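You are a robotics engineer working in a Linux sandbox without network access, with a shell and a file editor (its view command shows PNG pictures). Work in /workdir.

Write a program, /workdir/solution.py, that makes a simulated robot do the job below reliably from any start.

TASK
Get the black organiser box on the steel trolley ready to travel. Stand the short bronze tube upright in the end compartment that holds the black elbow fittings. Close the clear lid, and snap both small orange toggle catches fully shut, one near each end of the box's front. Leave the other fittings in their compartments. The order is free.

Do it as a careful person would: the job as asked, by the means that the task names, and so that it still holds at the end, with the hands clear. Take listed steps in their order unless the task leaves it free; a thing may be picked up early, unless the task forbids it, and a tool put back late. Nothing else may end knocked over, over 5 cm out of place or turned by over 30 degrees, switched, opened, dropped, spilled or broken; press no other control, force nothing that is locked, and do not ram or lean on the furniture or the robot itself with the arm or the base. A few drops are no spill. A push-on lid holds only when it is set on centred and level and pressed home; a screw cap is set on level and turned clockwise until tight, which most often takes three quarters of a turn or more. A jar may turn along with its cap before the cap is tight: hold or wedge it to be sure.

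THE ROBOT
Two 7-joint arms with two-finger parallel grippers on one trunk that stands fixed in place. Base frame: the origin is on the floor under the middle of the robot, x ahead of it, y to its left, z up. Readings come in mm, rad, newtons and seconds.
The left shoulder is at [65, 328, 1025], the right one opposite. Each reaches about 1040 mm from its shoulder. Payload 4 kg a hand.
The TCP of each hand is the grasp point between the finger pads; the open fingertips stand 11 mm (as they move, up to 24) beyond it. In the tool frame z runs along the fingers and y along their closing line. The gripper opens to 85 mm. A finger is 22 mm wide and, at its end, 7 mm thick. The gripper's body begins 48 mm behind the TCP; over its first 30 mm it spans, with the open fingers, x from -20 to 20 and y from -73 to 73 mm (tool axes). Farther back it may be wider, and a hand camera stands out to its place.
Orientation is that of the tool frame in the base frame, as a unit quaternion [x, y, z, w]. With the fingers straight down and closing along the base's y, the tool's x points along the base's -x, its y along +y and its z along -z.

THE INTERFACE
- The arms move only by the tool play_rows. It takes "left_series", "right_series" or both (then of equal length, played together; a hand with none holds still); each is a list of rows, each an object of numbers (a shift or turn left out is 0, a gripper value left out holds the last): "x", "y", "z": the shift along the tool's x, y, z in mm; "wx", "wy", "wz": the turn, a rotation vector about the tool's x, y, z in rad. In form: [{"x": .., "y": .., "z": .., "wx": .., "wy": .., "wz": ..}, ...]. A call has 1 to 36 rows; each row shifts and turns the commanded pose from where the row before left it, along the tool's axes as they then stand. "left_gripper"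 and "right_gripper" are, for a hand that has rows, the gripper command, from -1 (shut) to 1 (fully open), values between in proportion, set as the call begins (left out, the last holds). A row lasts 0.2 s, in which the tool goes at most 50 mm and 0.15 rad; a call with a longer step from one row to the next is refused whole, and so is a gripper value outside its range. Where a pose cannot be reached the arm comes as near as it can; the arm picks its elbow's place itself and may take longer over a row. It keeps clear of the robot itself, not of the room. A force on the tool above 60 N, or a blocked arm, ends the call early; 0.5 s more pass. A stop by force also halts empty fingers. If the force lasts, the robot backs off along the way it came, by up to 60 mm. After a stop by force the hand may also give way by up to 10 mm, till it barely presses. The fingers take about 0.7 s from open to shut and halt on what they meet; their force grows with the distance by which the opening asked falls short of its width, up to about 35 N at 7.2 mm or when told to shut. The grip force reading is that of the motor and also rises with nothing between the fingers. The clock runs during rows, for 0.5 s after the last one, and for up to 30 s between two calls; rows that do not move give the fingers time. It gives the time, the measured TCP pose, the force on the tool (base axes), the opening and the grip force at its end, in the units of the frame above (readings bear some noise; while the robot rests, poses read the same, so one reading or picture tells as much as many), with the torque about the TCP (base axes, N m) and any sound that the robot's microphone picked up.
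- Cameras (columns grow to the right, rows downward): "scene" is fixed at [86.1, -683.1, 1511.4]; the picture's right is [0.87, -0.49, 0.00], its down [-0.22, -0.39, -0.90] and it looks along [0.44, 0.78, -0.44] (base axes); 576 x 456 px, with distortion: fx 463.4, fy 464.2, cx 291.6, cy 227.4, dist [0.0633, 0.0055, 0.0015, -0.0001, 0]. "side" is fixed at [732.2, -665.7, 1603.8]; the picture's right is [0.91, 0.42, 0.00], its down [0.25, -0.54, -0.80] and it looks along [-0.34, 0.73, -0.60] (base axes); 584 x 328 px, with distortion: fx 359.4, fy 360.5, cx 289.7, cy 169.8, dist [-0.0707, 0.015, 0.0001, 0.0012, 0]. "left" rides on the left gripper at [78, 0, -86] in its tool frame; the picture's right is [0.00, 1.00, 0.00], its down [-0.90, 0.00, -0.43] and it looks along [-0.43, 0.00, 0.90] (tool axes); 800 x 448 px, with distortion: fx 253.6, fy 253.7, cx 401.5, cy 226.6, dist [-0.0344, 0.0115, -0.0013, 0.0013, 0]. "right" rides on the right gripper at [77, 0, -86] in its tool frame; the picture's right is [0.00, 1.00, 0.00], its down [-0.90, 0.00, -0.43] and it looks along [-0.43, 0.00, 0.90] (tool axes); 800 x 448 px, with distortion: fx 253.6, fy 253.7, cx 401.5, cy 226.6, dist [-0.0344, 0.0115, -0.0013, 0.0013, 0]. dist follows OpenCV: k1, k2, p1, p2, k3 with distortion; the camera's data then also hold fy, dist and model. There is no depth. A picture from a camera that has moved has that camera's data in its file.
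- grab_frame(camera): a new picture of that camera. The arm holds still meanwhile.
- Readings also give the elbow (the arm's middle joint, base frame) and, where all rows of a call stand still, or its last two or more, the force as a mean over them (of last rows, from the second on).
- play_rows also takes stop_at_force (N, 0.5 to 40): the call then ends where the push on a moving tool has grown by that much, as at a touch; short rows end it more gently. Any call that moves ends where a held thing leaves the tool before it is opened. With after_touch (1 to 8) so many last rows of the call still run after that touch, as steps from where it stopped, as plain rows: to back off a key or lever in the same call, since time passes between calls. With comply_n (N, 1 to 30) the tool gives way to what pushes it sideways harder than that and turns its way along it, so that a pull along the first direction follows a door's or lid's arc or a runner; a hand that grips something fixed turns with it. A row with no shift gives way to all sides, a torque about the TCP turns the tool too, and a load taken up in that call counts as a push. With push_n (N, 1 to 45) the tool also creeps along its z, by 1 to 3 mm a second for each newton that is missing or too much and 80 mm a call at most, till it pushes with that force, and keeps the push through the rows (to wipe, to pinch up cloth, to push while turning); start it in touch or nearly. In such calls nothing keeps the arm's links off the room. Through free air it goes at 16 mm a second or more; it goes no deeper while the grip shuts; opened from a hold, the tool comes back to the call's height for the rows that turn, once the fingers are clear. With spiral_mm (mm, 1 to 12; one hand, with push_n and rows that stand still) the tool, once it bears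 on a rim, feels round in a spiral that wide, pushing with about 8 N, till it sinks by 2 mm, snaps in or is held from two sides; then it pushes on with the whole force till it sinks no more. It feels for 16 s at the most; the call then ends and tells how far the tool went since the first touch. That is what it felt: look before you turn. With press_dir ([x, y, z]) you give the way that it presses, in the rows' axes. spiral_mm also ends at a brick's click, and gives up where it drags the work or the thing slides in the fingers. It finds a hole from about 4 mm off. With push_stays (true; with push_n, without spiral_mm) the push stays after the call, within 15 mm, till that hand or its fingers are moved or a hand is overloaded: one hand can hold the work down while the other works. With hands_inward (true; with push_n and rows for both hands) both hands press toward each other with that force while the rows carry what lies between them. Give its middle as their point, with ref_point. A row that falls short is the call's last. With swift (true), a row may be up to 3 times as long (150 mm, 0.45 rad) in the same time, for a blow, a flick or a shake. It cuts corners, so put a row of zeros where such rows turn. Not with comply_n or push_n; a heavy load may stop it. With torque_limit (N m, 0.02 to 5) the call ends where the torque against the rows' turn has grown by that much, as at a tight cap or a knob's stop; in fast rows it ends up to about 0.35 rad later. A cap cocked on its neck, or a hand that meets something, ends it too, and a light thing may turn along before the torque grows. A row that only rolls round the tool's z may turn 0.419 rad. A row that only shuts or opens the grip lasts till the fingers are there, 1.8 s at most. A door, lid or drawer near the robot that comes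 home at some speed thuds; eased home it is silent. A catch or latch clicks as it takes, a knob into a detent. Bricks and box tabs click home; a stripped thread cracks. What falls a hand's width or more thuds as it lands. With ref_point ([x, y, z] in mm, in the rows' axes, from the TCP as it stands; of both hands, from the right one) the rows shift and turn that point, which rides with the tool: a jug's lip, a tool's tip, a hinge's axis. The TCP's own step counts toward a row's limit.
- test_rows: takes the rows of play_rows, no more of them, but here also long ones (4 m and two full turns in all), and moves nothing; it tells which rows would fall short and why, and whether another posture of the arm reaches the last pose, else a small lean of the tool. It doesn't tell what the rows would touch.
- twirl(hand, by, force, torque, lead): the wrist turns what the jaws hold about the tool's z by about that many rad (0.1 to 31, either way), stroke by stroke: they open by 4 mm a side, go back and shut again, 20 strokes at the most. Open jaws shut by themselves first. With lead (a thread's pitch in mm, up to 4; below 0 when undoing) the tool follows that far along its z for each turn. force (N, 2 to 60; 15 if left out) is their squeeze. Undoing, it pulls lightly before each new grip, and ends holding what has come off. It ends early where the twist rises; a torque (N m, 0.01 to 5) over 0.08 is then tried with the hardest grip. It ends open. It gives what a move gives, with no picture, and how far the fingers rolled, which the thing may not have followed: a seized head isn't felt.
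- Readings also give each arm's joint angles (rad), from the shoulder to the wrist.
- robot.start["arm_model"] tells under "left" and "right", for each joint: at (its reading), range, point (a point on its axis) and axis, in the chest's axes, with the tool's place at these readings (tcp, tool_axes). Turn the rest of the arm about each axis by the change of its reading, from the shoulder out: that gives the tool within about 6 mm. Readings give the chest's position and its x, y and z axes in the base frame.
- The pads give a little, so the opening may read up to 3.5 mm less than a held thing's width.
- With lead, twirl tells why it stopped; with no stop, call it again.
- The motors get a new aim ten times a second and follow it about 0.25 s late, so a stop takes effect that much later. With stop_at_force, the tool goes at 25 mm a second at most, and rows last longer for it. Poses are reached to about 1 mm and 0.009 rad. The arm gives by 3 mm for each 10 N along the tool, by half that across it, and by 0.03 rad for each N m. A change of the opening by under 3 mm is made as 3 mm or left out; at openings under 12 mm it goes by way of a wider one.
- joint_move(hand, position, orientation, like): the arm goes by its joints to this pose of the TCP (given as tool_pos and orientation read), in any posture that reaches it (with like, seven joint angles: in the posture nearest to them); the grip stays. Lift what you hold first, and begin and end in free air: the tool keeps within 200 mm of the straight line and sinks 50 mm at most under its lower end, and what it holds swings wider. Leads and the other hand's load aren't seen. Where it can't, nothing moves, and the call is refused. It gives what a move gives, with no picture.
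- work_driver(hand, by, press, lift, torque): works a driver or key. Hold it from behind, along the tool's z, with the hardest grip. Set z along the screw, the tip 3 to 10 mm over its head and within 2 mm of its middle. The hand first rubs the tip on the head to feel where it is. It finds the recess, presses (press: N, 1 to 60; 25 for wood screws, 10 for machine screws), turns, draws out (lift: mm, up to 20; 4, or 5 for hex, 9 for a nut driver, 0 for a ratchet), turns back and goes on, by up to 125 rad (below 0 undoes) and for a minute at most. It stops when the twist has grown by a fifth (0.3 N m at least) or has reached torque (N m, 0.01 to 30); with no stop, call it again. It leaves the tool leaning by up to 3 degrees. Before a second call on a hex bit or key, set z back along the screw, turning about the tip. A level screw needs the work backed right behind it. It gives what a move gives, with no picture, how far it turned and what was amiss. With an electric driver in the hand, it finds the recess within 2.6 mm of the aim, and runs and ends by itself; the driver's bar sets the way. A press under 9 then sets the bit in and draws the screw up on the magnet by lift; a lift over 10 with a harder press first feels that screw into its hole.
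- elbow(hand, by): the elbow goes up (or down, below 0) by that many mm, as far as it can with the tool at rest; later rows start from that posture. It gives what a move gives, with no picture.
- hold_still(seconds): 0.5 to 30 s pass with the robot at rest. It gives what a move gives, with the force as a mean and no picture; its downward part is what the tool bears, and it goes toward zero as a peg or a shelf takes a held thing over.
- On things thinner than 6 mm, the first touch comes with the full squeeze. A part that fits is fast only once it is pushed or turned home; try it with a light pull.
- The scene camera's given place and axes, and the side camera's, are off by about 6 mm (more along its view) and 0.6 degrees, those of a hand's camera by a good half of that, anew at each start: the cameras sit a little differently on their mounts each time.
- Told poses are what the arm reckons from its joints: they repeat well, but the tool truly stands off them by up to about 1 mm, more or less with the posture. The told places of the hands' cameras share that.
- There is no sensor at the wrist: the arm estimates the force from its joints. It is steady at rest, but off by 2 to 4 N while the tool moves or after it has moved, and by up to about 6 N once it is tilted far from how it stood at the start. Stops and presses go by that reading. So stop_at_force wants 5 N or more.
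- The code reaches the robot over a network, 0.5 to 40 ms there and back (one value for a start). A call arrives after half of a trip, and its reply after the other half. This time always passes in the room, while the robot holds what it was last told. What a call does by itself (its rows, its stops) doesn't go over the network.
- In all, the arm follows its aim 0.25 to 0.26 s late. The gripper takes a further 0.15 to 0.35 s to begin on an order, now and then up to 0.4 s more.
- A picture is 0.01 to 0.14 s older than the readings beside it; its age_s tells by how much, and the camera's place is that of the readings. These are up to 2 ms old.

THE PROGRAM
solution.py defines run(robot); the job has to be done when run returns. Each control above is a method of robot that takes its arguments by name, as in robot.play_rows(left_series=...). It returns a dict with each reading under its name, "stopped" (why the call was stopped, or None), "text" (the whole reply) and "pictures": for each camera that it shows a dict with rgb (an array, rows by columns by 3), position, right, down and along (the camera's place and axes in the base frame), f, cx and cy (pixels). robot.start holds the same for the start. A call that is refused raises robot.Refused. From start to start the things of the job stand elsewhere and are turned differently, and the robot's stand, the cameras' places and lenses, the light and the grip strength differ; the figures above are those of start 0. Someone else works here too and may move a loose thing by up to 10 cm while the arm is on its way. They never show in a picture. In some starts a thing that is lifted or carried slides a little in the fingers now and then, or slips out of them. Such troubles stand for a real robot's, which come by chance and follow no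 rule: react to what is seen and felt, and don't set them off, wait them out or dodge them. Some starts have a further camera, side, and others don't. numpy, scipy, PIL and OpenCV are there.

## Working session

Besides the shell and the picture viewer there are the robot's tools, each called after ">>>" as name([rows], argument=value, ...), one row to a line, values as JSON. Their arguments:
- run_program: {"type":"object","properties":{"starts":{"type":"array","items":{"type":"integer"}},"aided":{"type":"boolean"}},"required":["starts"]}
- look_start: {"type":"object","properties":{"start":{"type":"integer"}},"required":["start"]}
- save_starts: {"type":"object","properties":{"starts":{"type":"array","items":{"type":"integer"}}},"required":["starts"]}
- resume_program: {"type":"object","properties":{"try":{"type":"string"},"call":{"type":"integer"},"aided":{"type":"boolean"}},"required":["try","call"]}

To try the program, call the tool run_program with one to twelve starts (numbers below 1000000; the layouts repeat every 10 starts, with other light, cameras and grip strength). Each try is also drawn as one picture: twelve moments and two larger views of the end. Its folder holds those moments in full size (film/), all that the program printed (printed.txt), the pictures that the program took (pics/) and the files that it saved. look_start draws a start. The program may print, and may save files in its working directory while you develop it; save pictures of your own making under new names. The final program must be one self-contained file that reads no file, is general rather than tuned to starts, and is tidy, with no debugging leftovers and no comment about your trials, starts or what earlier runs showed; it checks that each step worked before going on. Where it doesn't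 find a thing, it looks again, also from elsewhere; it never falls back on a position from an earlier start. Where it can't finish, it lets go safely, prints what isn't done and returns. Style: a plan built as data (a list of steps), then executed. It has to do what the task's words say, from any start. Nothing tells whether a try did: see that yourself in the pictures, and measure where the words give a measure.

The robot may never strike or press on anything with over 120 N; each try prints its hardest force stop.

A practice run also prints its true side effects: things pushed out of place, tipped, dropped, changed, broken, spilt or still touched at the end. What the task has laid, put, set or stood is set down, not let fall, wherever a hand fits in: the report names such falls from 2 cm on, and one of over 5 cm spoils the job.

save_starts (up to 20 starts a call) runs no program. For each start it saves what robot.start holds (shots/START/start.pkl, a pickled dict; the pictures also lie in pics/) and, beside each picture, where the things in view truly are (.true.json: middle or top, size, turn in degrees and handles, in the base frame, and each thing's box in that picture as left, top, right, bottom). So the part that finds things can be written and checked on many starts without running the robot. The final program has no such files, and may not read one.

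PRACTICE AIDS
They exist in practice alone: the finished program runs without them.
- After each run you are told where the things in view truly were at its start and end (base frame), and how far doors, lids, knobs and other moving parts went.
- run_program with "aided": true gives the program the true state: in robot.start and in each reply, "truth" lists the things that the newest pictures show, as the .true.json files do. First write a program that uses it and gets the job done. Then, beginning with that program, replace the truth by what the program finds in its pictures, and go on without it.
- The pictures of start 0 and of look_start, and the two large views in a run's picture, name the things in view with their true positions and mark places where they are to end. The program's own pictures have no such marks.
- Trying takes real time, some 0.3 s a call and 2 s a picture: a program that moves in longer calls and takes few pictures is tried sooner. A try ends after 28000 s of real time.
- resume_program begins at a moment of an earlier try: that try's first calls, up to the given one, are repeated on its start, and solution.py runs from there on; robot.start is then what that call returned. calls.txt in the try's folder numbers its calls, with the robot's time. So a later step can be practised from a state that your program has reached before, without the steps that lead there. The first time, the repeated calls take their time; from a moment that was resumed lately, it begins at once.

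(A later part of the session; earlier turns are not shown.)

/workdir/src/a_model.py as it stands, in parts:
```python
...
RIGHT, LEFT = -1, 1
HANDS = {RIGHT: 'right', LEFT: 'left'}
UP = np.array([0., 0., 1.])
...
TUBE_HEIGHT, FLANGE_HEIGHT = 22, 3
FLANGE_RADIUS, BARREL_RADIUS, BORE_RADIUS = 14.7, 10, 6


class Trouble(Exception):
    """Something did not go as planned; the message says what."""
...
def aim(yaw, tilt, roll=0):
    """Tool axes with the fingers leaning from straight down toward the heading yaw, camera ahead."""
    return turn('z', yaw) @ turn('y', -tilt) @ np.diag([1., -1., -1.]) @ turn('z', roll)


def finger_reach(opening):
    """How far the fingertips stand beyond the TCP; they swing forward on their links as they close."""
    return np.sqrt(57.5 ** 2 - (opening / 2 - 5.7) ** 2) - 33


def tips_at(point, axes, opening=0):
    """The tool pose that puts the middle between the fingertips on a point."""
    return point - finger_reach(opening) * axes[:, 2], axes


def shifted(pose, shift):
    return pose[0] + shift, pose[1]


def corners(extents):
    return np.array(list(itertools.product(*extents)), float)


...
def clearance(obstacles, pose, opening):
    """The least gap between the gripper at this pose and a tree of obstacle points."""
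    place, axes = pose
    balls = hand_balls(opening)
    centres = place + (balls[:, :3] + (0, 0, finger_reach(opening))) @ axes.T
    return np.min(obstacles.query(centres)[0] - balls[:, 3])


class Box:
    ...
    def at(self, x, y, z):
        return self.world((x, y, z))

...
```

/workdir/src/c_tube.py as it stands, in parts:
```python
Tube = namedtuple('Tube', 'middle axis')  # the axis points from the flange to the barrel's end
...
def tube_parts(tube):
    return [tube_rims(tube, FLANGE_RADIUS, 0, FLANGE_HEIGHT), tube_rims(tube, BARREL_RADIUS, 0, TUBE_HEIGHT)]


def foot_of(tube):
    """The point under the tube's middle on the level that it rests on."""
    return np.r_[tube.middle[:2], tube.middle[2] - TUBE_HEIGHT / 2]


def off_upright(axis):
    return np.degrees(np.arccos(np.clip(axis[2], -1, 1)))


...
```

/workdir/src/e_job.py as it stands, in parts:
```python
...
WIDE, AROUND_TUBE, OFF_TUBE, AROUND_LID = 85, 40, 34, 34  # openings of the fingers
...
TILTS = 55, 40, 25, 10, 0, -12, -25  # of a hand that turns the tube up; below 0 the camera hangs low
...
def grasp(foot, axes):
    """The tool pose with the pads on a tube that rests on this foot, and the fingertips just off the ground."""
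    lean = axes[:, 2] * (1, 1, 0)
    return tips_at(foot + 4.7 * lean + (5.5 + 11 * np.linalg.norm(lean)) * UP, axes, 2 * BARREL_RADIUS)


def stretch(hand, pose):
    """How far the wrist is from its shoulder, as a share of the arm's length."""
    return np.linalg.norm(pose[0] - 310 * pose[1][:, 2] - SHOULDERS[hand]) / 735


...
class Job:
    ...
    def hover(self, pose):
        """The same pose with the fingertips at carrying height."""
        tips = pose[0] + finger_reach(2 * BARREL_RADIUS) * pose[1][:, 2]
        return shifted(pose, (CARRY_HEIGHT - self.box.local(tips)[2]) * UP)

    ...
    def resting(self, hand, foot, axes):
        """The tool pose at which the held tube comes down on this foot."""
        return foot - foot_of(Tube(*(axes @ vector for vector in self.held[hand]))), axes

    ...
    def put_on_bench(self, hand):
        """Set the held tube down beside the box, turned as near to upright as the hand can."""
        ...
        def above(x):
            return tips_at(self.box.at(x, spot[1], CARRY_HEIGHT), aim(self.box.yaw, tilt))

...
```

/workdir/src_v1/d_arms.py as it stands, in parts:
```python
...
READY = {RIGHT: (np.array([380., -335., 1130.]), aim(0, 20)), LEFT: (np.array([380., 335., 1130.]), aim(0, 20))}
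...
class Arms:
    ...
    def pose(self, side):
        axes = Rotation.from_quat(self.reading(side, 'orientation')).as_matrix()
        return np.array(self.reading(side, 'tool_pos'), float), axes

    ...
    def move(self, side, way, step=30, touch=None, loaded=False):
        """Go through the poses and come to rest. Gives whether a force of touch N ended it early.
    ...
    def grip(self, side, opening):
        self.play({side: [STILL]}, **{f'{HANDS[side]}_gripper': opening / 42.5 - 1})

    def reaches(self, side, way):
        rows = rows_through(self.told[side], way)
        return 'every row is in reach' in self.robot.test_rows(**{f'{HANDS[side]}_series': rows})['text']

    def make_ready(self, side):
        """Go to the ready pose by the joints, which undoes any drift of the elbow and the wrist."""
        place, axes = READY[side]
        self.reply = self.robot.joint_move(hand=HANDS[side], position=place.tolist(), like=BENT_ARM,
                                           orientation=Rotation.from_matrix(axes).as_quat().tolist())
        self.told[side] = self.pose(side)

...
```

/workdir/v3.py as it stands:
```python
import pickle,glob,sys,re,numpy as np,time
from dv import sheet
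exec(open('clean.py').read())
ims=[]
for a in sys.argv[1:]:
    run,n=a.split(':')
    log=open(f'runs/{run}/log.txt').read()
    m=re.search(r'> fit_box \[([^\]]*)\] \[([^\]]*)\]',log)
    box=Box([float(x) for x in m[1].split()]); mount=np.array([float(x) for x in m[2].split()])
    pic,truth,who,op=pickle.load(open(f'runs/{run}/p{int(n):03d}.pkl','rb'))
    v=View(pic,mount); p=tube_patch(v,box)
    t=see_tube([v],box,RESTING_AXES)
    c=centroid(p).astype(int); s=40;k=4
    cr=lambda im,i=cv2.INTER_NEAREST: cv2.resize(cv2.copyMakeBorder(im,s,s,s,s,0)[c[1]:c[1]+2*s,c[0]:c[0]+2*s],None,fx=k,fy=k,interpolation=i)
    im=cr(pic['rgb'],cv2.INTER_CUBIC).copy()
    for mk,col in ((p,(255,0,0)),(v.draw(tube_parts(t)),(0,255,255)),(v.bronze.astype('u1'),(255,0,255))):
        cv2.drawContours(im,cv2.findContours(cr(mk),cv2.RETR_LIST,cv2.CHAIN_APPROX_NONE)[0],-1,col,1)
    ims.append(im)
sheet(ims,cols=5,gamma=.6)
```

```bash
cd /workdir && cat src/c_tube.py src/d_arms.py
```

```text
Tube = namedtuple('Tube', 'middle axis')  # the axis points from the flange to the barrel's end

# The tube rests on its flange, on its head, or on its side with the flange's end raised.
RESTING_AXES = [UP, -UP] + [turn('z', yaw) @ turn('y', 100) @ UP for yaw in range(0, 360, 10)]


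def tube_rims(tube, radius, *levels):
    """Points on circles round the tube's axis, at these levels over its base."""
    around = np.radians(np.arange(0, 360, 15))
    ring = radius * np.c_[np.cos(around), np.sin(around)] @ np.linalg.svd(tube.axis[None])[2][1:]
    return np.vstack([tube.middle + (level - TUBE_HEIGHT / 2) * tube.axis + ring for level in levels])


def tube_parts(tube):
    return [tube_rims(tube, FLANGE_RADIUS, 0, FLANGE_HEIGHT), tube_rims(tube, BARREL_RADIUS, 0, TUBE_HEIGHT)]


def foot_of(tube):
    """The point under the tube's middle on the level that it rests on."""
    return np.r_[tube.middle[:2], tube.middle[2] - TUBE_HEIGHT / 2]


def off_upright(axis):
    return np.degrees(np.arccos(np.clip(axis[2], -1, 1)))


def centroid(mask):
    moments = cv2.moments(mask)
    return np.array([moments['m10'], moments['m01']]) / max(moments['m00'], 1)


def fit_tube(view, box, patch, axis):
    """Place a tube with this axis so that it covers the patch; also gives how well it does."""
    level = box.origin[2] + TUBE_HEIGHT / 2
    level += FLOOR * box.contains(view.at_height(centroid(patch), level)[0])
    seen = view.at_height(centroid(patch), level)[0]
    tube = Tube(seen, axis)
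    for _ in range(2):
        drawn = view.draw(tube_parts(tube))
        tube = Tube(tube.middle + seen - view.at_height(centroid(drawn), level)[0], axis)
    return tube, overlap(drawn, patch)


def bore_contrast(view, tube, patch):
    """How much duller the patch is where this tube would show its bore; 0 if that faces sideways."""
    facing = tube.axis @ (view.place - tube.middle) / np.linalg.norm(view.place - tube.middle)
    mouth = view.draw([tube_rims(tube, BORE_RADIUS, TUBE_HEIGHT if facing > 0 else 0)])
    if abs(facing) < 0.7 or not mouth.any():
        return 0
    shine = view.grey + view.warmth
    return 1 - shine[mouth > 0].mean() / shine[patch > 0].mean()


def tube_patch(view, box):
    """A mask of the bronze patch near the box that is most like the tube in size and shape, or None."""
    square = np.ones((5, 5), 'u1')
    best, likeness = None, 0.35
    for pixels in blobs(cv2.morphologyEx(view.bronze.astype('u1'), cv2.MORPH_CLOSE, square), 50)[:8]:
        if pixels.min() == 0 or pixels[:, 0].max() == view.grey.shape[1] - 1:
            continue
        # The lit core and the shaded rim around it, cut off halfway between their colour and the ground's.
        warmth = view.warmth[pixels[:, 1], pixels[:, 0]]
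        lit, core = np.percentile(warmth, 90), np.zeros(view.grey.shape, 'u1')
        core[pixels[:, 1], pixels[:, 0]] = warmth > 0.4 * lit
        near = cv2.dilate(core, square, iterations=2)
        excess = view.warmth - np.median(view.warmth[cv2.dilate(near, square) > near])
        patch = near & ~view.orange & (excess > np.maximum(0.48 * cv2.dilate(excess, square), 0.18 * lit))
        patch = binary_fill_holes(cv2.morphologyEx(patch, cv2.MORPH_CLOSE, square[:3, :3])).astype('u1')
        tube, match = fit_tube(view, box, patch, UP)
        if match > likeness and np.linalg.norm(tube.middle - box.origin) < 650:
            best, likeness = patch, match
    return best


def see_tube(views, box, axes=(UP,)):
    """The tube where the last view shows it, with that one of the axes which suits all views best; or None."""
    patches = [tube_patch(view, box) for view in views]
    if any(patch is None for patch in patches):
        return None
    tubes, scores = [], np.zeros(len(axes))
    for view, patch in zip(views, patches):
        tubes, matches = zip(*(fit_tube(view, box, patch, axis) for axis in axes))
        scores += np.array(matches) + [0.5 * bore_contrast(view, tube, patch) for tube in tubes]
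    return tubes[np.argmax(scores)]


# ------------------------------------------------------------------------------------------ motion

ROWS_PER_CALL = 36
STILL = {'x': 0.0}
BENT_ARM = [0, 0, 0, 1.7, 0, 1.1, 0]  # elbow up, and the wrist turned so that the camera is ahead
READY = {RIGHT: (np.array([380., -335., 1130.]), aim(0, 20)), LEFT: (np.array([380., 335., 1130.]), aim(0, 20))}
ASIDE = np.array([300., 480., 1130.]), aim(20, 0)


def poses_along(start, way, step, sweep=0.12):
    """Poses on straight lines from the start through the way, at most step mm and sweep rad apart."""
    poses = []
    for (place, axes), (goal, goal_axes) in zip([start, *way], way):
        rotation = Rotation.from_matrix(axes.T @ goal_axes).as_rotvec()
        count = int(max(np.linalg.norm(goal - place) / step, np.linalg.norm(rotation) / sweep)) + 1
        poses += [(place + (goal - place) * share, axes @ Rotation.from_rotvec(rotation * share).as_matrix())
                  for share in np.arange(1, count + 1) / count]
    return poses


def rows_through(start, poses):
    rows = []
    for (place, axes), (goal, goal_axes) in zip([start, *poses], poses):
        change = np.r_[(goal - place) @ axes, Rotation.from_matrix(axes.T @ goal_axes).as_rotvec()]
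        rows.append(dict(zip(('x', 'y', 'z', 'wx', 'wy', 'wz'), change.tolist())))
    return rows


class Arms:
    """Moves the hands through poses (place, axes), keeping track of what each was last told."""

    def __init__(self, robot):
        self.robot, self.reply = robot, robot.start
        self.told = {side: self.pose(side) for side in HANDS}

    def reading(self, side, name):
        return self.reply[f'{HANDS[side]}_{name}']

    def pose(self, side):
        axes = Rotation.from_quat(self.reading(side, 'orientation')).as_matrix()
        return np.array(self.reading(side, 'tool_pos'), float), axes

    def tips(self, side):
        place, axes = self.pose(side)
        return place + finger_reach(self.reading(side, 'opening')) * axes[:, 2]

    def heard(self, sound):
        return any('heard' in line and sound in line for line in self.reply['text'].splitlines())

    def play(self, series, **options):
        """Play each hand's rows. Gives whether a touch that was asked for has ended them."""
        for first in range(0, max(map(len, series.values())), ROWS_PER_CALL):
            part = {f'{HANDS[side]}_series': rows[first:first + ROWS_PER_CALL] for side, rows in series.items()}
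            self.reply = self.robot.play_rows(**part, **options)
            if self.reply['stopped']:
                self.told.update({side: self.pose(side) for side in series})
                if 'stop_at_force' in options and 'asked' in self.reply['stopped']:
                    return True
                raise Trouble(self.reply['stopped'])
        return False

    def move(self, side, way, step=30, touch=None, loaded=False):
        """Go through the poses and come to rest. Gives whether a force of touch N ended it early.

        A loaded hand is held off its aim by what it presses on, so its readings do not correct the aim.
        """
        rows = rows_through(self.told[side], poses_along(self.told[side], way, step)) + [STILL] * 2
        if self.play({side: rows}, **({'stop_at_force': touch} if touch else {})):
            return True
        self.told[side] = way[-1] if loaded else self.pose(side)
        if np.linalg.norm(self.told[side][0] - way[-1][0]) > 10:
            raise Trouble(f'the {HANDS[side]} hand fell short of its aim')
        return False

    def move_both(self, goals, count):
        """Take both loaded hands straight to their goals in the same number of rows."""
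        series = {}
        for side, goal in goals.items():
            shift = goal[0] - self.told[side][0]
            poses = [shifted(self.told[side], shift * k / count) for k in range(1, count + 1)]
            series[side] = rows_through(self.told[side], poses) + [STILL] * 2
            self.told[side] = poses[-1]
        self.play(series)

    def grip(self, side, opening):
        self.play({side: [STILL]}, **{f'{HANDS[side]}_gripper': opening / 42.5 - 1})

    def reaches(self, side, way):
        rows = rows_through(self.told[side], way)
        return 'every row is in reach' in self.robot.test_rows(**{f'{HANDS[side]}_series': rows})['text']

    def make_ready(self, side):
        """Go to the ready pose by the joints, which undoes any drift of the elbow and the wrist."""
        place, axes = READY[side]
        self.reply = self.robot.joint_move(hand=HANDS[side], position=place.tolist(), like=BENT_ARM,
                                           orientation=Rotation.from_matrix(axes).as_quat().tolist())
        self.told[side] = self.pose(side)

    def picture(self):
        return self.robot.grab_frame(camera=HANDS[RIGHT])['pictures'][HANDS[RIGHT]]
```

```bash
cd /workdir && cat src/e_job.py src/f_plan.py src/z_dev.py
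```

```text
# --------------------------------------------------------------------------------------------- job

# Viewpoints of the right hand as (place, yaw, tilt): in the base frame for a search ...
OVERVIEWS = ((390, -70, 1210), 0, 35), ((400, 130, 1210), 20, 35), ((390, -260, 1210), -10, 35)
# ... and in the box frame once the box has been seen.
SURVEY = ((-125, -80, 190), 45, 25), ((-125, 80, 190), -40, 25), ((-190, 0, 130), 0, 50)
FRONT = (-200, 0, 190), 0, 35
OVER_CATCHES = (-175, 0, 120), 0, 25
OVER_LID = (-125, 0, 300), 0, 42
SEARCH = ((-150, 170, 200), 20, 35), ((-150, 0, 170), 0, 30), ((-150, -170, 200), -10, 35)

SHOULDERS = {side: np.array([65., side * 328., 1025.]) for side in HANDS}
WIDE, AROUND_TUBE, OFF_TUBE, AROUND_LID = 85, 40, 34, 34  # openings of the fingers
HOLDING = 16, 35  # range of the opening with the tube between the pads
CARRY_HEIGHT = 75  # of the fingertips over the trolley; the tube's foot then clears the walls and catches
TILTS = 55, 40, 25, 10, 0, -12, -25  # of a hand that turns the tube up; below 0 the camera hangs low
SHUT_ANGLE = 4  # a catch that has not snapped springs back farther than this


def grasp(foot, axes):
    """The tool pose with the pads on a tube that rests on this foot, and the fingertips just off the ground."""
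    lean = axes[:, 2] * (1, 1, 0)
    return tips_at(foot + 4.7 * lean + (5.5 + 11 * np.linalg.norm(lean)) * UP, axes, 2 * BARREL_RADIUS)


def stretch(hand, pose):
    """How far the wrist is from its shoulder, as a share of the arm's length."""
    return np.linalg.norm(pose[0] - 310 * pose[1][:, 2] - SHOULDERS[hand]) / 735


def merit(off, option):
    """A rank for a way of turning the tube that leaves it so far off upright: nearly upright and unstretched first."""
    return max(off, 15) + 15 * stretch(*option)


class Job:
    """What is known of the scene, and the actions and checks that the plan is made of."""

    def __init__(self, robot):
        self.arms = Arms(robot)
        self.mount = np.zeros(6)
        self.box = self.lid = None
        self.side = None  # the end of the box with the elbows
        self.bench = None  # a free place beside the box, and the things around it
        self.held = {}  # the tube in the frame of the hand that has it

    # Looking

    def look(self, *way):
        if way:
            self.arms.move(RIGHT, way)
        return View(self.arms.picture(), self.mount)

    def viewpoint(self, box, place, yaw, tilt):
        return box.at(*place), aim(box.yaw + yaw, tilt)

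    def locate_box(self):
        """Find the box, its catches and its lid afresh. The first time, also calibrate the camera."""
        first = self.box is None
        searches = [(np.array(place, float), aim(yaw, tilt)) for place, yaw, tilt in OVERVIEWS]
        for pose in searches if first else [self.viewpoint(self.box, *FRONT)] + searches:
            views = [self.look(pose)]
            rough = guess_box(views[0], None if first else self.box.origin[2])
            if rough is None:
                continue
            views += [self.look(self.viewpoint(rough, *point)) for point in (SURVEY if first else [OVER_CATCHES])]
            covered = lid_covers(views[0], rough)
            box, mount, support = fit_box(views, rough, self.mount, calibrate=first, body=not covered)
            if support > 0.5:
                self.box, self.mount = box, mount
                if covered or not self.lid:
                    self.lid = 0 if covered else lid_angle(views, box)
                return
        raise Trouble('the box was not found')

    def look_into(self, side):
        return self.look(self.viewpoint(self.box, (-135, side * 105, 160), 0, 27))

    def clutter(self, view):
        return clutter(view, self.box.origin[2] + np.array([8, 19, 30]))

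    def obstacles(self, *more):
        return cKDTree(np.vstack([self.box.solid_points(self.lid), *more]))

    # Getting about

    def route(self, hand, goal, opening, *then):
        """A clear way in reach to the goal and on, straight or round the front of the lid; or None."""
        start, obstacles = self.arms.told[hand], self.obstacles()
        least = min(17, *(clearance(obstacles, pose, opening) for pose in (start, goal))) - 2
        (x0, y0, z0), (x1, y1, z1) = (self.box.local(pose[0]) for pose in (start, goal))
        height = max(z0, z1)
        lane = [(self.box.at(min(x0, -80), y0, height), start[1]),
                (self.box.at(-80, (y0 + y1) / 2, height + 10), aim(self.box.yaw, 25)),
                (self.box.at(min(x1, -80), y1, height), goal[1])]
        for way in ([goal], lane + [goal]):
            clear = all(clearance(obstacles, pose, opening) > least for pose in poses_along(start, way, 15))
            if clear and self.arms.reaches(hand, way + list(then)):
                return way
        return None

    def travel(self, hand, goal, opening):
        """Take the hand to the goal, calmly if it carries the tube."""
        way = self.route(hand, goal, opening)
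        if not way:
            raise Trouble(f'there is no clear way for the {HANDS[hand]} hand')
        self.arms.move(hand, way, step=15 if hand in self.held else 30)

    def withdraw(self, hand):
        """From free air near the box, go up and back toward the robot, and take up the ready posture."""
        place, axes = self.arms.told[hand]
        if self.box and np.linalg.norm(place - READY[hand][0]) > 20:
            x, y, z = self.box.local(place)
            back = [(self.box.at(min(x, -80), y, z), axes)] if self.lid else []
            self.arms.move(hand, back + [(self.box.at(min(x, -190), y, max(z, 170)), axes), READY[hand]])
        self.arms.make_ready(hand)

    def get_ready(self):
        """Empty the hands and take them clear, with the right one open and ready to look."""
        for hand in list(self.held):
            if self.arms.reading(hand, 'opening') > HOLDING[0]:
                self.put_on_bench(hand)
        self.held.clear()
        for hand in HANDS:
            self.withdraw(hand)
        self.arms.move(LEFT, [ASIDE])
        self.arms.grip(RIGHT, WIDE)

    def hands_are_empty(self):
        return not self.held

    # The compartment

    def find_compartment(self):
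        self.get_ready()
        self.locate_box()
        for point in (FRONT, *SEARCH):
            self.side = self.side or elbow_side(self.look(self.viewpoint(self.box, *point)), self.box)
            if self.side:
                return

    def knows_compartment(self):
        return self.side is not None

    def free_spot(self, contents, tilt):
        """The place in the elbows' compartment with the most room for the tube and the hand, in the box frame."""
        obstacles, axes = self.obstacles(contents), aim(self.box.yaw, tilt)

        def room(foot):
            for_tube = obstacles.query(foot + np.outer((5, 15), UP))[0].min() - FLANGE_RADIUS
            for_hand = min(clearance(obstacles, grasp(foot + rise * UP, axes), OFF_TUBE) for rise in (0, 30))
            return min(for_tube, 2 * for_hand)

        spots = [self.box.at(x, self.side * y, FLOOR) for x in range(-81, 82, 3) for y in range(80, 141, 3)]
        best = max(spots, key=room)
        if room(best) < 2:
            raise Trouble('there is no room for the tube among the elbows')
        return self.box.local(best)

    # Finding the tube

    def find_tube(self):
        """Where the tube roughly is. The first sight of it also gives a free place on its side of the box."""
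        for point in SEARCH:
            view = self.look(self.viewpoint(self.box, *point))
            tube = see_tube([view], self.box)
            if tube and self.bench is None:
                around, side = self.clutter(view), np.sign(self.box.local(tube.middle)[1])
                spots = [self.box.at(x, side * y, 0) for x in range(-50, 21, 10) for y in range(215, 246, 5)]
                self.bench = spots[np.argmax(self.obstacles(around).query(spots)[0])], around
            if tube:
                return tube
        raise Trouble('the tube was not found')

    def approaches(self, tube):
        """Tool axes with which the right hand's camera looks down on the tube, the most comfortable first."""
        comfortable = (bearing(tube.middle - SHOULDERS[RIGHT]) + self.box.yaw) / 2
        options = itertools.product(self.box.yaw + np.arange(-90, 91, 15), (40, 50, 30))
        ranked = sorted(options, key=lambda option: abs(option[0] - comfortable) + 2.5 * abs(option[1] - 42))
        return [aim(yaw, tilt) for yaw, tilt in ranked]

    def look_at_tube(self, tube, back, rise):
        obstacles = self.obstacles()
        for axes, farther in itertools.product(self.approaches(tube), (0, 40)):
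            pose = tips_at(tube.middle - (back + farther) * heading(bearing(axes[:, 2])) + rise * UP, axes, WIDE)
            if clearance(obstacles, pose, WIDE) > 12 and (way := self.route(RIGHT, pose, WIDE)):
                return self.look(*way)
        raise Trouble('the tube is out of reach')

    def inspect_tube(self, rough):
        """How the tube rests and what is around it, from two close views."""
        views = [self.look_at_tube(rough, 80, 105)]
        if first := see_tube(views, self.box):
            views.append(self.look_at_tube(first, 25, 70))
            tube = see_tube(views, self.box, RESTING_AXES)
            if tube and np.linalg.norm(tube.middle - first.middle) < 12:
                return tube, self.clutter(views[0])
        raise Trouble('the tube is no longer where it was seen')

    def in_place(self, tube):
        in_compartment = self.box.contains(tube.middle) and self.side * self.box.local(tube.middle)[1] > DIVIDER_Y
        return in_compartment and off_upright(tube.axis) == 0

    # Handling the tube

    def hover(self, pose):
        """The same pose with the fingertips at carrying height."""
        tips = pose[0] + finger_reach(2 * BARREL_RADIUS) * pose[1][:, 2]
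        return shifted(pose, (CARRY_HEIGHT - self.box.local(tips)[2]) * UP)

    def choose(self, options, around, gaps):
        """The first option (hand, pose) in reach among those that leave the widest of the gaps; or None."""
        obstacles, options = self.obstacles(around), [option for option in options if stretch(*option) < 0.99]
        rooms = [min(clearance(obstacles, shifted(pose, rise * UP), AROUND_TUBE) for rise in (0, 15, 30, 60))
                 for _, pose in options]
        for most, least in zip((np.inf, *gaps), gaps):
            for (hand, pose), room in zip(options, rooms):
                if least <= room < most and self.route(hand, self.hover(pose), AROUND_TUBE, pose):
                    return hand, pose
        return None

    def pick_tube(self, hand, pose, tube, watch):
        """Close in on the tube, take it and lift it. With watch, look again and follow it at each stop."""
        self.arms.grip(hand, AROUND_TUBE)
        self.travel(hand, self.hover(pose), AROUND_TUBE)
        try:
            for rise, leeway in ((30, 10), (0, 4)):
                if self.arms.move(hand, [shifted(pose, rise * UP)], step=4, touch=10):
                    raise Trouble('the fingers met something on their way to the tube')
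                seen = see_tube([self.look()], self.box) if watch else tube
                if seen is None or np.linalg.norm(seen.middle - tube.middle) > leeway:
                    raise Trouble('the tube has been moved')
                pose, tube = shifted(pose, seen.middle - tube.middle), seen
                self.arms.move(hand, [shifted(pose, rise * UP)])
            self.arms.grip(hand, 0)
            if not HOLDING[0] < self.arms.reading(hand, 'opening') < HOLDING[1]:
                self.arms.grip(hand, AROUND_TUBE)
                raise Trouble('the fingers missed the tube')
            self.held[hand] = Tube((tube.middle - pose[0]) @ pose[1], tube.axis @ pose[1])
        finally:
            self.arms.move(hand, [self.hover(pose)], step=15)

    def resting(self, hand, foot, axes):
        """The tool pose at which the held tube comes down on this foot."""
        return foot - foot_of(Tube(*(axes @ vector for vector in self.held[hand]))), axes

    def set_down(self, hand, pose, above, opening):
        """From above, lower the held tube by touch, let go and rise clear of it."""
        try:
            self.arms.move(hand, [shifted(pose, 30 * UP)], step=10)
            if not self.arms.move(hand, [shifted(pose, 10 * UP)], step=4, touch=12):
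                self.arms.move(hand, [shifted(pose, -2 * UP)], step=1.5, touch=8)
            if self.arms.pose(hand)[0][2] > pose[0][2] + 12:
                raise Trouble('the tube met something above its place')
            self.arms.grip(hand, opening)
            del self.held[hand]
        finally:
            self.arms.move(hand, [shifted(pose, 30 * UP), above], step=10)

    def put_on_bench(self, hand):
        """Set the held tube down beside the box, turned as near to upright as the hand can."""
        foot, around = self.bench
        options = [(hand, self.resting(hand, foot, aim(yaw, tilt))) for yaw in range(-150, 151, 30) for tilt in TILTS]
        options.sort(key=lambda option: merit(off_upright(option[1][1] @ self.held[hand].axis), option))
        if not (choice := self.choose(options, around, gaps=(5, 0))):
            raise Trouble('there is no room to set the tube down')
        self.travel(hand, self.hover(choice[1]), AROUND_TUBE)
        self.set_down(hand, choice[1], self.hover(choice[1]), AROUND_TUBE)

    def turn_up(self, tube, around):
        """Take a tube that has fallen over or is hard to get at, with either hand, and put it on the bench."""
        def promise(option):
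            in_hand = tube.axis @ option[1][1]
            return merit(min(off_upright(aim(0, tilt) @ in_hand) for tilt in TILTS), option)

        lying = abs(tube.axis[2]) < 0.5
        yaws = bearing(tube.axis) + corners([range(0, 360, 90), (0, -12, 12)]).sum(1) if lying else range(0, 360, 15)
        options = [(hand, grasp(foot_of(tube), aim(yaw, tilt))) for hand in HANDS for yaw in yaws for tilt in TILTS]
        self.withdraw(RIGHT)
        if not (choice := self.choose(sorted(options, key=promise), around, gaps=(4, 1, -2))):
            raise Trouble('the fingers have no room at the tube')
        self.pick_tube(*choice, tube, watch=False)
        self.put_on_bench(choice[0])

    def stand_tube(self):
        self.locate_box()
        contents = clutter(self.look_into(self.side), self.box.origin[2] + np.array([10, 20]))
        tube, around = self.inspect_tube(self.find_tube())
        if self.in_place(tube):
            return
        options = [(RIGHT, grasp(foot_of(tube), axes)) for axes in self.approaches(tube)]
        if off_upright(tube.axis) or not (choice := self.choose(options, around, gaps=(8, 4, 0))):
            self.turn_up(tube, around)
            raise Trouble('it had to be turned up or brought into the open first')
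        tilt = off_upright(-choice[1][1][:, 2])
        spot = self.free_spot(contents, tilt)
        self.pick_tube(*choice, tube, watch=True)
        self.put_in_box(spot, tilt)

    def put_in_box(self, spot, tilt):
        """Bring the tube before its spot, make sure that the box still stands where it stood, and set it in."""
        def above(x):
            return tips_at(self.box.at(x, spot[1], CARRY_HEIGHT), aim(self.box.yaw, tilt))

        self.travel(RIGHT, above(min(spot[0], 0) - 25), OFF_TUBE)
        box, _, support = fit_box([self.look()], self.box, self.mount)
        if support < 0.6 or np.linalg.norm(box.origin - self.box.origin) > 5:
            self.locate_box()
        self.travel(RIGHT, above(spot[0] - 25), OFF_TUBE)
        pose = self.resting(RIGHT, self.box.world(spot), aim(self.box.yaw, tilt))
        self.set_down(RIGHT, pose, above(spot[0] - 25), OFF_TUBE)

    def tube_stands(self):
        self.arms.grip(RIGHT, WIDE)
        rough = see_tube([self.look_into(self.side)], self.box)
        return bool(rough) and self.in_place(self.inspect_tube(rough)[0])

    # The lid

    def astride_lid(self, angle):
        """The tool pose with a finger on either face of the lid's front edge."""
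        tilt = np.interp(angle, (5, 75), (55, 28))
        edge = self.box.on_lid(angle, (-204, 0, 6.5 - 0.13 * (90 - angle - tilt)))
        return tips_at(edge, aim(self.box.yaw, tilt, roll=-90), AROUND_LID)

    def close_lid(self):
        """Lead the lid down between the fingers, and draw the lower one out when it is all but shut."""
        self.withdraw(RIGHT)
        self.arms.grip(RIGHT, WIDE)
        self.locate_box()
        if self.lid == 0:
            return
        self.lid = lid_angle([self.look(self.viewpoint(self.box, *OVER_LID))], self.box)
        box, top = self.box, self.astride_lid(self.lid)
        over = shifted(top, -50 * top[1][:, 2])
        self.arms.move(RIGHT, [(box.at(-150, 0, box.local(over[0])[2]), aim(box.yaw, 35, roll=-45)), over])
        try:
            if self.arms.move(RIGHT, [top], step=5, touch=12):
                raise Trouble('the fingers met the edge of the lid')
            self.arms.grip(RIGHT, AROUND_LID)
            self.arms.move(RIGHT, [self.astride_lid(a) for a in np.linspace(self.lid, 6, 32)[1:]], loaded=True)
            low = self.astride_lid(6)
            self.arms.move(RIGHT, [shifted(low, box.axes @ d) for d in ((-9, 0, -4), (-22, 0, -10))], step=1.5)
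        finally:
            place, axes = self.arms.told[RIGHT]
            self.arms.move(RIGHT, [(place - 45 * axes[:, 2], axes)])

    def lid_is_shut(self):
        """Look, then press the lid's front home and feel how high it lies."""
        self.withdraw(RIGHT)
        self.arms.grip(RIGHT, WIDE)
        self.locate_box()
        if self.lid != 0:
            return False
        above, near, home = (tips_at(self.box.at(-80, -27, LID_TOP + z), aim(self.box.yaw, 20)) for z in (70, 14, -4))
        self.arms.grip(RIGHT, 0)
        self.arms.move(RIGHT, [above])
        if not self.arms.move(RIGHT, [near], step=5, touch=12):
            self.arms.move(RIGHT, [home], step=1.5, touch=10)
        height = self.box.local(self.arms.tips(RIGHT))[2] - LID_TOP
        self.arms.move(RIGHT, [above])
        return height < 8

    # The catches

    def brace(self, side, tilt, press, rise):
        """The tool pose with the shut fingers hooked over the lid's back edge, behind this side's catch."""
        axes = aim(self.box.yaw, tilt)
        return tips_at(self.box.at(HINGE[0] - press, side * CATCH_Y, LID_TOP + rise) + axes @ (11.5, 0, 21), axes)

    def snap_catch(self, side):
        """Brace the box from behind with this side's hand, and push the catch home with the other."""
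        box, holder, pusher = self.box, side, -side
        for hand in HANDS:
            self.withdraw(hand)
            self.arms.grip(hand, 0)
        tilt = next((tilt for tilt in (20, 30) if self.arms.reaches(holder, [self.brace(side, tilt, -30, 50)])), 40)
        holding, pushing = aim(box.yaw, tilt), aim(box.yaw + side * 90, 35)

        def behind(press, rise=0):
            return self.brace(side, tilt, press, rise)

        def before(angle, press, rise=0):
            x, _, z = box.local(box.on_catch(side, angle, (-12, 0, 33)))
            return tips_at(box.at(x - 7.5 + press, side * 130, z - 11 + rise), pushing)

        ajar = max(box.catch[side], 10)
        hold_way = [(box.at(-100, side * 200, 170), holding), behind(-5, 50)]
        push_way = [(box.at(-190, pusher * 160, 150), aim(box.yaw + side * 30, 25)), (box.at(-190, 0, 150), pushing),
                    before(ajar, -18, 50)]
        self.arms.move(holder, hold_way)
        self.arms.move(pusher, push_way)
        try:
            if (self.arms.move(holder, [behind(-5)], step=5, touch=12)
                    or self.arms.move(pusher, [before(ajar, -18)], step=5, touch=12)):
                raise Trouble('a hand met something on its way to the box')
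            self.arms.move(holder, [behind(3)], step=2, loaded=True)
            self.arms.move(pusher, [before(a, 0) for a in np.linspace(ajar, 10, 6)], step=3, loaded=True)
            for press in range(0, 34, 3):
                self.arms.move_both({pusher: before(0, press), holder: behind(3 + press)}, 3)
                if self.arms.heard('click') or np.linalg.norm(self.arms.reading(pusher, 'force')) > 48:
                    break
            self.arms.move_both({pusher: before(0, -4), holder: behind(-1)}, 6)
        finally:
            self.arms.move_both({pusher: before(ajar, -18), holder: behind(-12)}, 5)
            self.arms.move(pusher, [*push_way[::-1], READY[pusher]])
            self.arms.move(holder, [behind(-12, 50), hold_way[0], READY[holder]])

    def catch_is_shut(self, side):
        self.arms.grip(RIGHT, WIDE)
        self.locate_box()
        return self.lid == 0 and self.box.catch[side] < SHUT_ANGLE


# -------------------------------------------------------------------------------------------- plan

Step = namedtuple('Step', 'name action check arguments tries')

PLAN = [
    Step('find the compartment with the elbows', Job.find_compartment, Job.knows_compartment, (), 3),
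    Step('stand the tube in it', Job.stand_tube, Job.tube_stands, (), 10),
    Step('close the lid', Job.close_lid, Job.lid_is_shut, (), 3),
    Step('snap the right catch', Job.snap_catch, Job.catch_is_shut, (RIGHT,), 3),
    Step('snap the left catch', Job.snap_catch, Job.catch_is_shut, (LEFT,), 3),
]
CLEAR_AWAY = Step('take the hands clear', Job.get_ready, Job.hands_are_empty, (), 3)


def carry_out(job, step):
    for attempt in range(step.tries):
        try:
            if attempt:
                job.get_ready()
            step.action(job, *step.arguments)
            if step.check(job, *step.arguments):
                return True
            raise Trouble('the check failed')
        except (Trouble, job.arms.robot.Refused) as trouble:
            print(f'{step.name}: {trouble}')
    return False


def run(robot):
    job = Job(robot)
    steps = list(PLAN)
    while steps and carry_out(job, steps[0]):
        print(f'{steps.pop(0).name}: done')
    if not carry_out(job, CLEAR_AWAY):
        steps.append(CLEAR_AWAY)
    if steps:
        print('Not done: ' + '; '.join(step.name for step in steps))


# ---- development harness
import pickle as _pk, traceback as _tb
_logf = open('log.txt', 'a')
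def _log(*a):
    _logf.write(' '.join(str(x) for x in a) + '\n'); _logf.flush()
_print = print
def print(*a):
    _log('##', *a); _print(*a)
np.set_printoptions(precision=1, suppress=True, linewidth=250)
class _Proxy:
    def __init__(s, r): s._r = r; s.start = r.start; s.Refused = r.Refused; s.n = 0; s.last = r.start; s.truth = None
    def __getattr__(s, name):
        f = getattr(s._r, name)
        def call(**k):
            import inspect
            who = '<'.join(fr.function for fr in inspect.stack(0)[1:7] if fr.function not in ('play', 'move', '<listcomp>', 'carry_out', '_run', 'run', 'picture', 'look'))
            r = f(**k); s.n += 1
            if name == 'grab_frame':
                s.truth = r.get('truth')
                _pk.dump((dict(r['pictures'][k['camera']]), r.get('truth'), who, s.last['right_opening']), open(f'p{s.n:03d}.pkl', 'wb'))
                t = ' '.join(f"{x['name'].split()[0 if 'catch' in x['name'] else -1]}={x['now'] if 'now' in x else (x['centre'], x['yaw'], x['tilt'])}" for x in r.get('truth') or [] if 'organiser' in x['name'] and 'compart' not in x['name'] or 'bush' in x['name'])
                _log(s.n, 'PIC', who, t)
            elif name == 'test_rows':
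                _log(s.n, 'TEST', who, r['text'][:400].split('truth')[0])
            else:
                s.last = r
                hs = [h for h in ('right', 'left') if h + '_series' in k or k.get('hand') == h]
                extra = [l for l in r['text'].split('\n') if not l.startswith(('left_', 'right_', 'chest', 'time_s', 'truth')) and 'joints allow' not in l]
                _log(s.n, f"t={r['time_s']}", who, *[f"{h[0]} {r[h+'_tool_pos']} F={r[h+'_force']} o={r[h+'_opening']} j={np.round(r[h+'_joint angles'],1).tolist()}" for h in hs], extra or '')
            return r
        return call
def _wrap(owner, name, fmt):
    f = getattr(owner, name) if isinstance(owner, type) else owner[name]
    def g(*a, **k):
        r = f(*a, **k); _log('   >', name, fmt(r, *a)); return r
    if isinstance(owner, type): setattr(owner, name, g)
    else: owner[name] = g
_wrap(globals(), 'fit_box', lambda r, *a: f'{r[0].state} {r[1]} {r[2]:.2f}')
_wrap(globals(), 'guess_box', lambda r, *a: r and r.state)
_wrap(globals(), 'lid_angle', lambda r, *a: r)
_wrap(globals(), 'see_tube', lambda r, *a: r and f'{r.middle} polar {off_upright(r.axis):.0f} dir {bearing(r.axis):.0f}')
_wrap(Job, 'free_spot', lambda r, *a: r)
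_wrap(Job, 'choose', lambda r, j, o, ar: r and (r[0], 'yaw', round(bearing(np.cross(r[1][1][:, 1], -UP))), 'tilt', round(np.degrees(np.arcsin(r[1][1][2, 0]))), 'room', round(min(clearance(j.obstacles(ar), shifted(r[1], z * UP), AROUND_TUBE) for z in (0, 15, 30, 60)), 1), 'strain', round(stretch(*r), 2)))
_run = run
def run(robot):
    try:
        _run(_Proxy(robot))
    except Exception:
        _log(_tb.format_exc()); raise
```

```bash
cd /workdir && python3 - <<'EOF'
import re
p='src/e_job.py'; s=open(p).read()
old=s[s.index("def grasp(foot, axes):"):s.index("def stretch(hand, pose):")]
new='''def grasp(tube, axes):
    """The tool pose with the pads on the wide end of a resting tube, and the fingertips just off the ground."""
    ahead, lean = np.cross(axes[:, 1], UP), axes[:, 2] * (1, 1, 0)
    ground = tube.middle - TUBE_HEIGHT / 2 * (UP + (tube.axis @ ahead) * ahead)
    return tips_at(ground + 4 * UP + FINGER_WIDTH / 2 * (lean + np.linalg.norm(lean) * UP), axes, ON_TUBE)


'''
s=s.replace(old,new)
s=s.replace("WIDE, AROUND_TUBE, OFF_TUBE, AROUND_LID = 85, 40, 34, 34  # openings of the fingers",
            "WIDE, AROUND_TUBE, OFF_TUBE, ON_TUBE, AROUND_LID = 85, 40, 36, 26, 34  # openings of the fingers")
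s=s.replace("finger_reach(2 * BARREL_RADIUS)","finger_reach(ON_TUBE)")
s=s.replace('''            for_hand = min(clearance(obstacles, grasp(foot + rise * UP, axes), OFF_TUBE) for rise in (0, 30))
''','''            pose = grasp(Tube(foot + TUBE_HEIGHT / 2 * UP, UP), axes)
            for_hand = min(clearance(obstacles, shifted(pose, rise * UP), OFF_TUBE) for rise in (0, 30))
''')
s=s.replace("grasp(foot_of(tube), ","grasp(tube, ")
old=s[s.index("    def resting(self, hand, foot, axes):"):s.index("    def put_on_bench(self, hand):")]
new='''    def resting(self, hand, foot, axes):
        """The tool pose at which the held tube, or else a fingertip, comes down with the tube over this foot."""
        tube = Tube(*(axes @ vector for vector in self.held[hand]))
        fingertips = corners([(-FINGER_WIDTH / 2, FINGER_WIDTH / 2), [0], [finger_reach(ON_TUBE)]]) @ axes.T
        return foot - np.r_[tube.middle[:2], np.vstack([fingertips, *tube_parts(tube)])[:, 2].min()], axes

    def set_down(self, hand, pose, above, opening, leeway):
        """From above, lower the held tube by touch; let go if that is within the leeway of the pose, and rise."""
        try:
            self.arms.move(hand, [shifted(pose, 30 * UP)], step=10)
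            if not self.arms.move(hand, [shifted(pose, 10 * UP)], step=4, touch=12):
                self.arms.move(hand, [shifted(pose, -2 * UP)], step=1.5, touch=8)
            if self.arms.pose(hand)[0][2] > pose[0][2] + leeway:
                raise Trouble('the tube met something above its place')
            self.arms.grip(hand, opening)
            del self.held[hand]
        finally:
            self.arms.move(hand, [shifted(pose, 30 * UP), above], step=10)

'''
s=s.replace(old,new)
s=s.replace("self.set_down(hand, choice[1], self.hover(choice[1]), AROUND_TUBE)","self.set_down(hand, choice[1], self.hover(choice[1]), AROUND_TUBE, leeway=30)")
s=s.replace("self.set_down(RIGHT, pose, above(spot[0] - 25), OFF_TUBE)","self.set_down(RIGHT, pose, above(spot[0] - 25), OFF_TUBE, leeway=12)")
old=s[s.index("            back = [(self.box.at(min(x, -80), y, z), axes)] if self.lid else []"):s.index("        self.arms.make_ready(hand)\n\n    def get_ready")]
new='''            out = [(self.box.at(min(x, -80), y, z), axes)] if self.lid else []
            out.append((self.box.at(min(x, -190), y, max(z, 170)), axes))
            home = [*out, READY[hand]]
            self.arms.move(hand, home if self.arms.reaches(hand, home) else out, exact=False)
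'''
s=s.replace(old,new)
s=s.replace("loaded=True","exact=False")
s=s.replace("for hand in HANDS for yaw in yaws for tilt in TILTS]","for hand in HANDS for yaw in yaws for tilt in TILTS]")
open(p,'w').write(s)

p='src/d_arms.py'; s=open(p).read()
s=s.replace("def move(self, side, way, step=30, touch=None, loaded=False):","def move(self, side, way, step=30, touch=None, exact=True):")
s=s.replace("        A loaded hand is held off its aim by what it presses on, so its readings do not correct the aim.","        Without exact the hand may end off its aim, as when it presses on something, and the aim stands.")
s=s.replace("self.told[side] = way[-1] if loaded else self.pose(side)","self.told[side] = self.pose(side) if exact else way[-1]")
open(p,'w').write(s)

p='src/c_tube.py'; s=open(p).read()
old=s[s.index("def foot_of(tube):"):s.index("def off_upright(axis):")]
s=s.replace(old,'')
open(p,'w').write(s)

p='src/a_model.py'; s=open(p).read()
s=s.replace("FLANGE_RADIUS, BARREL_RADIUS, BORE_RADIUS = 14.7, 10, 6\n","FLANGE_RADIUS, BARREL_RADIUS, BORE_RADIUS = 14.7, 10, 6\n\nFINGER_WIDTH = 22\n")
open(p,'w').write(s)
EOF
grep -n "foot_of\|loaded" src/*.py t8.py v3.py; ./build.sh; cat lg.sh
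```

```text
src/d_arms.py:76:        """Take both loaded hands straight to their goals in the same number of rows."""
980 clean.py
#!/bin/bash
# lg.sh run from to
awk -v a=$2 -v b=$3 '/^[0-9]+ /{n=$1} n>=a&&n<=b' runs/$1/log.txt | sed 's/, axis=array(\[0., 0., 1.\]))//; s/; the commanded pose.*//; s/ lid=75.0//; s/ near=45.[01] far=45.[01]//; s/<stand_tube//; s/\.0\b//g' | cut -c1-${4:-210}
```

>>> run_program(starts=[1,3,9], aided=true)

```text
start 1: the program ran to its end; ended at 295 s after 168 calls; force stops 0; side effects: none; picture: runs/012_start1/film.png
truly, at the start (base frame, mm): bronze bush middle [541.0, 224.0, 931.0], turned 135.0 degrees; organiser box front compartment top [561.0, -100.0, 924.0], turned -6.0 degrees; organiser box lid middle [662.0, -1.0, 1076.0], turned to 75.0 degrees (shut 0.0, open 100.0); near organiser catch middle [433.0, -101.0, 957.0], turned to 45.0 degrees (shut 0.0, open 70.0); far organiser catch middle [461.0, 147.0, 957.0], turned to 45.0 degrees (shut 0.0, open 70.0); six millimetre elbow fitting middle [481.0, -111.0, 932.0], turned -10.0 degrees; six millimetre push-in fitting middle [505.0, 93.0, 938.0], turned -5.0 degrees; six millimetre elbow fitting middle [560.0, -120.0, 932.0], turned -7.0 degrees; six millimetre elbow fitting middle [485.0, -72.0, 932.0], turned -6.0 degrees; six millimetre elbow fitting middle [526.0, -76.0, 932.0], turned -5.0 degrees; six millimetre push-in fitting middle [556.0, 86.0, 938.0], turned -6.0 degrees; six millimetre push-in fitting middle [581.0, 85.0, 938.0], turned -8.0 degrees; six millimetre elbow fitting middle [636.0, -129.0, 932.0], turned -8.0 degrees; six millimetre push-in fitting middle [607.0, 80.0, 938.0], turned -8.0 degrees; slot nut middle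 [495.0, -17.0, 928.0], turned -11.0 degrees; slot nut middle [525.0, -19.0, 928.0], turned -2.0 degrees
truly, at the end (base frame, mm): bronze bush middle [603.0, -89.0, 935.0], turned 117.0 degrees; organiser box front compartment top [563.0, -101.0, 924.0], turned -6.0 degrees; organiser box lid middle [575.0, 8.0, 973.0], turned to -0.0 degrees (shut 0.0, open 100.0); near organiser catch middle [446.0, -103.0, 970.0], turned to 0.0 degrees (shut 0.0, open 70.0); far organiser catch middle [474.0, 145.0, 970.0], turned to 0.0 degrees (shut 0.0, open 70.0); six millimetre elbow fitting middle [483.0, -112.0, 932.0], turned -10.0 degrees; six millimetre elbow fitting middle [562.0, -121.0, 932.0], turned -7.0 degrees; six millimetre elbow fitting middle [488.0, -73.0, 932.0], turned -6.0 degrees; six millimetre elbow fitting middle [528.0, -77.0, 932.0], turned -5.0 degrees; six millimetre elbow fitting middle [638.0, -130.0, 932.0], turned -8.0 degrees; slot nut middle [497.0, -18.0, 928.0], turned -11.0 degrees; slot nut middle [527.0, -20.0, 928.0], turned -2.0 degrees; slot nut middle [557.0, -23.0, 928.0], turned -6.0 degrees; slot nut middle [616.0, -31.0, 928.0], turned -10.0 degrees; organiser box middle [568.0, 9.0, 942.0], turned -6.0 degrees
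truly, parts that move: organiser box lid turns from 0 (shut) to 100 (open) degrees: 75 at the start, -0 to 75 on the way, -0 at the end; near organiser catch turns from 0 (shut) to 70 (open) degrees: 45 at the start, 0 to 45.1 on the way, 0 at the end; far organiser catch turns from 0 (shut) to 70 (open) degrees: 45 at the start, -0 to 45.2 on the way, 0 at the end
find the compartment with the elbows: done
stand the tube in it: the tube is no longer where it was seen
stand the tube in it: done
close the lid: done
snap the right catch: done
snap the left catch: done

start 3: the program ran to its end; ended at 265 s after 145 calls; force stops 0; side effects: none; picture: runs/012_start3/film.png
truly, at the start (base frame, mm): bronze bush middle [568.0, 205.0, 931.0], turned -116.0 degrees; organiser box front compartment top [584.0, -180.0, 924.0], turned 0.0 degrees; organiser box lid middle [673.0, -70.0, 1076.0], turned to 75.0 degrees (shut 0.0, open 100.0); near organiser catch middle [457.0, -195.0, 957.0], turned to 45.0 degrees (shut 0.0, open 70.0); far organiser catch middle [457.0, 55.0, 957.0], turned to 45.0 degrees (shut 0.0, open 70.0); six millimetre elbow fitting middle [505.0, -199.0, 932.0], turned -4.0 degrees; six millimetre elbow fitting middle [506.0, -160.0, 932.0], turned 0.0 degrees; six millimetre elbow fitting middle [546.0, -159.0, 932.0], turned 1.0 degrees; six millimetre elbow fitting middle [585.0, -199.0, 932.0], turned 0.0 degrees; slot nut middle [509.0, -104.0, 928.0], turned -5.0 degrees; slot nut middle [539.0, -103.0, 928.0], turned 4.0 degrees; slot nut middle [569.0, -103.0, 928.0], turned 0.0 degrees; six millimetre elbow fitting middle [661.0, -201.0, 932.0], turned -2.0 degrees; organiser box middle [577.0, -70.0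, 942.0], turned 0.0 degrees; slot nut middle [628.0, -104.0, 928.0], turned -3.0 degrees; six millimetre push-in fitting middle [507.0, 6.0, 938.0], turned 2.0 degrees
truly, at the end (base frame, mm): bronze bush middle [631.0, -166.0, 935.0], turned -146.0 degrees; organiser box front compartment top [588.0, -178.0, 924.0], turned 1.0 degrees; organiser box lid middle [587.0, -68.0, 973.0], turned to -0.0 degrees (shut 0.0, open 100.0); near organiser catch middle [473.0, -195.0, 970.0], turned to 0.0 degrees (shut 0.0, open 70.0); far organiser catch middle [470.0, 55.0, 970.0], turned to 0.0 degrees (shut 0.0, open 70.0); six millimetre elbow fitting middle [510.0, -199.0, 932.0], turned -3.0 degrees; six millimetre elbow fitting middle [510.0, -160.0, 932.0], turned 1.0 degrees; six millimetre elbow fitting middle [551.0, -158.0, 932.0], turned 2.0 degrees; six millimetre elbow fitting middle [590.0, -198.0, 932.0], turned 0.0 degrees; slot nut middle [513.0, -103.0, 928.0], turned -4.0 degrees; slot nut middle [543.0, -102.0, 928.0], turned 5.0 degrees; slot nut middle [573.0, -102.0, 928.0], turned 1.0 degrees; six millimetre elbow fitting middle [666.0, -198.0, 932.0], turned -1.0 degrees; organiser box middle [580.0, -69.0, 942.0], turned 1.0 degrees; slot nut middle [632.0, -102.0, 928.0], turned -3.0 degrees; six millimetre push-in fitting middle [510.0, 7.0, 938.0], turned 2.0 degrees
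truly, parts that move: organiser box lid turns from 0 (shut) to 100 (open) degrees: 75 at the start, -0 to 75 on the way, -0 at the end; near organiser catch turns from 0 (shut) to 70 (open) degrees: 45 at the start, 0 to 45.1 on the way, 0 at the end; far organiser catch turns from 0 (shut) to 70 (open) degrees: 45 at the start, -0 to 45.2 on the way, 0 at the end
find the compartment with the elbows: done
stand the tube in it: done
close the lid: done
snap the right catch: done
snap the left catch: done

start 9: the program ran to its end; ended at 260 s after 144 calls; force stops 0; side effects: none; picture: runs/012_start9/film.png
truly, at the start (base frame, mm): bronze bush middle [654.0, 116.0, 931.0], turned 108.0 degrees; organiser box front compartment top [600.0, -265.0, 924.0], turned -6.0 degrees; organiser box lid middle [700.0, -165.0, 1076.0], turned to 75.0 degrees (shut 0.0, open 100.0); near organiser catch middle [472.0, -268.0, 957.0], turned to 45.0 degrees (shut 0.0, open 70.0); far organiser catch middle [497.0, -19.0, 957.0], turned to 45.0 degrees (shut 0.0, open 70.0); six millimetre elbow fitting middle [520.0, -277.0, 932.0], turned -10.0 degrees; six millimetre elbow fitting middle [524.0, -238.0, 932.0], turned -5.0 degrees; six millimetre elbow fitting middle [564.0, -241.0, 932.0], turned -5.0 degrees; slot nut middle [533.0, -182.0, 928.0], turned -11.0 degrees; six millimetre elbow fitting middle [599.0, -285.0, 932.0], turned -6.0 degrees; slot nut middle [563.0, -184.0, 928.0], turned -1.0 degrees; slot nut middle [593.0, -187.0, 928.0], turned -6.0 degrees; organiser box middle [604.0, -155.0, 942.0], turned -6.0 degrees; six millimetre elbow fitting middle [675.0, -294.0, 932.0], turned -8.0 degrees; six millimetre push-in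 fitting middle [542.0, -73.0, 938.0], turned -4.0 degrees; slot nut middle [652.0, -194.0, 928.0], turned -9.0 degrees
truly, at the end (base frame, mm): bronze bush middle [643.0, -258.0, 935.0], turned 108.0 degrees; organiser box front compartment top [601.0, -266.0, 924.0], turned -6.0 degrees; organiser box lid middle [611.0, -157.0, 973.0], turned to -0.0 degrees (shut 0.0, open 100.0); near organiser catch middle [484.0, -269.0, 970.0], turned to 0.0 degrees (shut 0.0, open 70.0); far organiser catch middle [509.0, -21.0, 970.0], turned to 0.0 degrees (shut 0.0, open 70.0); six millimetre elbow fitting middle [520.0, -278.0, 932.0], turned -10.0 degrees; six millimetre elbow fitting middle [525.0, -239.0, 932.0], turned -5.0 degrees; six millimetre elbow fitting middle [565.0, -242.0, 932.0], turned -5.0 degrees; slot nut middle [534.0, -183.0, 928.0], turned -11.0 degrees; six millimetre elbow fitting middle [599.0, -285.0, 932.0], turned -6.0 degrees; slot nut middle [563.0, -185.0, 928.0], turned -1.0 degrees; slot nut middle [594.0, -188.0, 928.0], turned -6.0 degrees; organiser box middle [604.0, -156.0, 942.0], turned -6.0 degrees; six millimetre elbow fitting middle [676.0, -294.0, 932.0], turned -8.0 degrees; six millimetre push-in fitting middle [543.0, -73.0, 938.0], turned -4.0 degrees; slot nut middle [652.0, -195.0, 928.0], turned -9.0 degrees
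truly, parts that move: organiser box lid turns from 0 (shut) to 100 (open) degrees: 75 at the start, -0 to 75 on the way, -0 at the end; near organiser catch turns from 0 (shut) to 70 (open) degrees: 45 at the start, -0 to 45.1 on the way, 0 at the end; far organiser catch turns from 0 (shut) to 70 (open) degrees: 45 at the start, 0 to 45.2 on the way, 0 at the end
find the compartment with the elbows: done
stand the tube in it: done
close the lid: done
snap the right catch: done
snap the left catch: done
```

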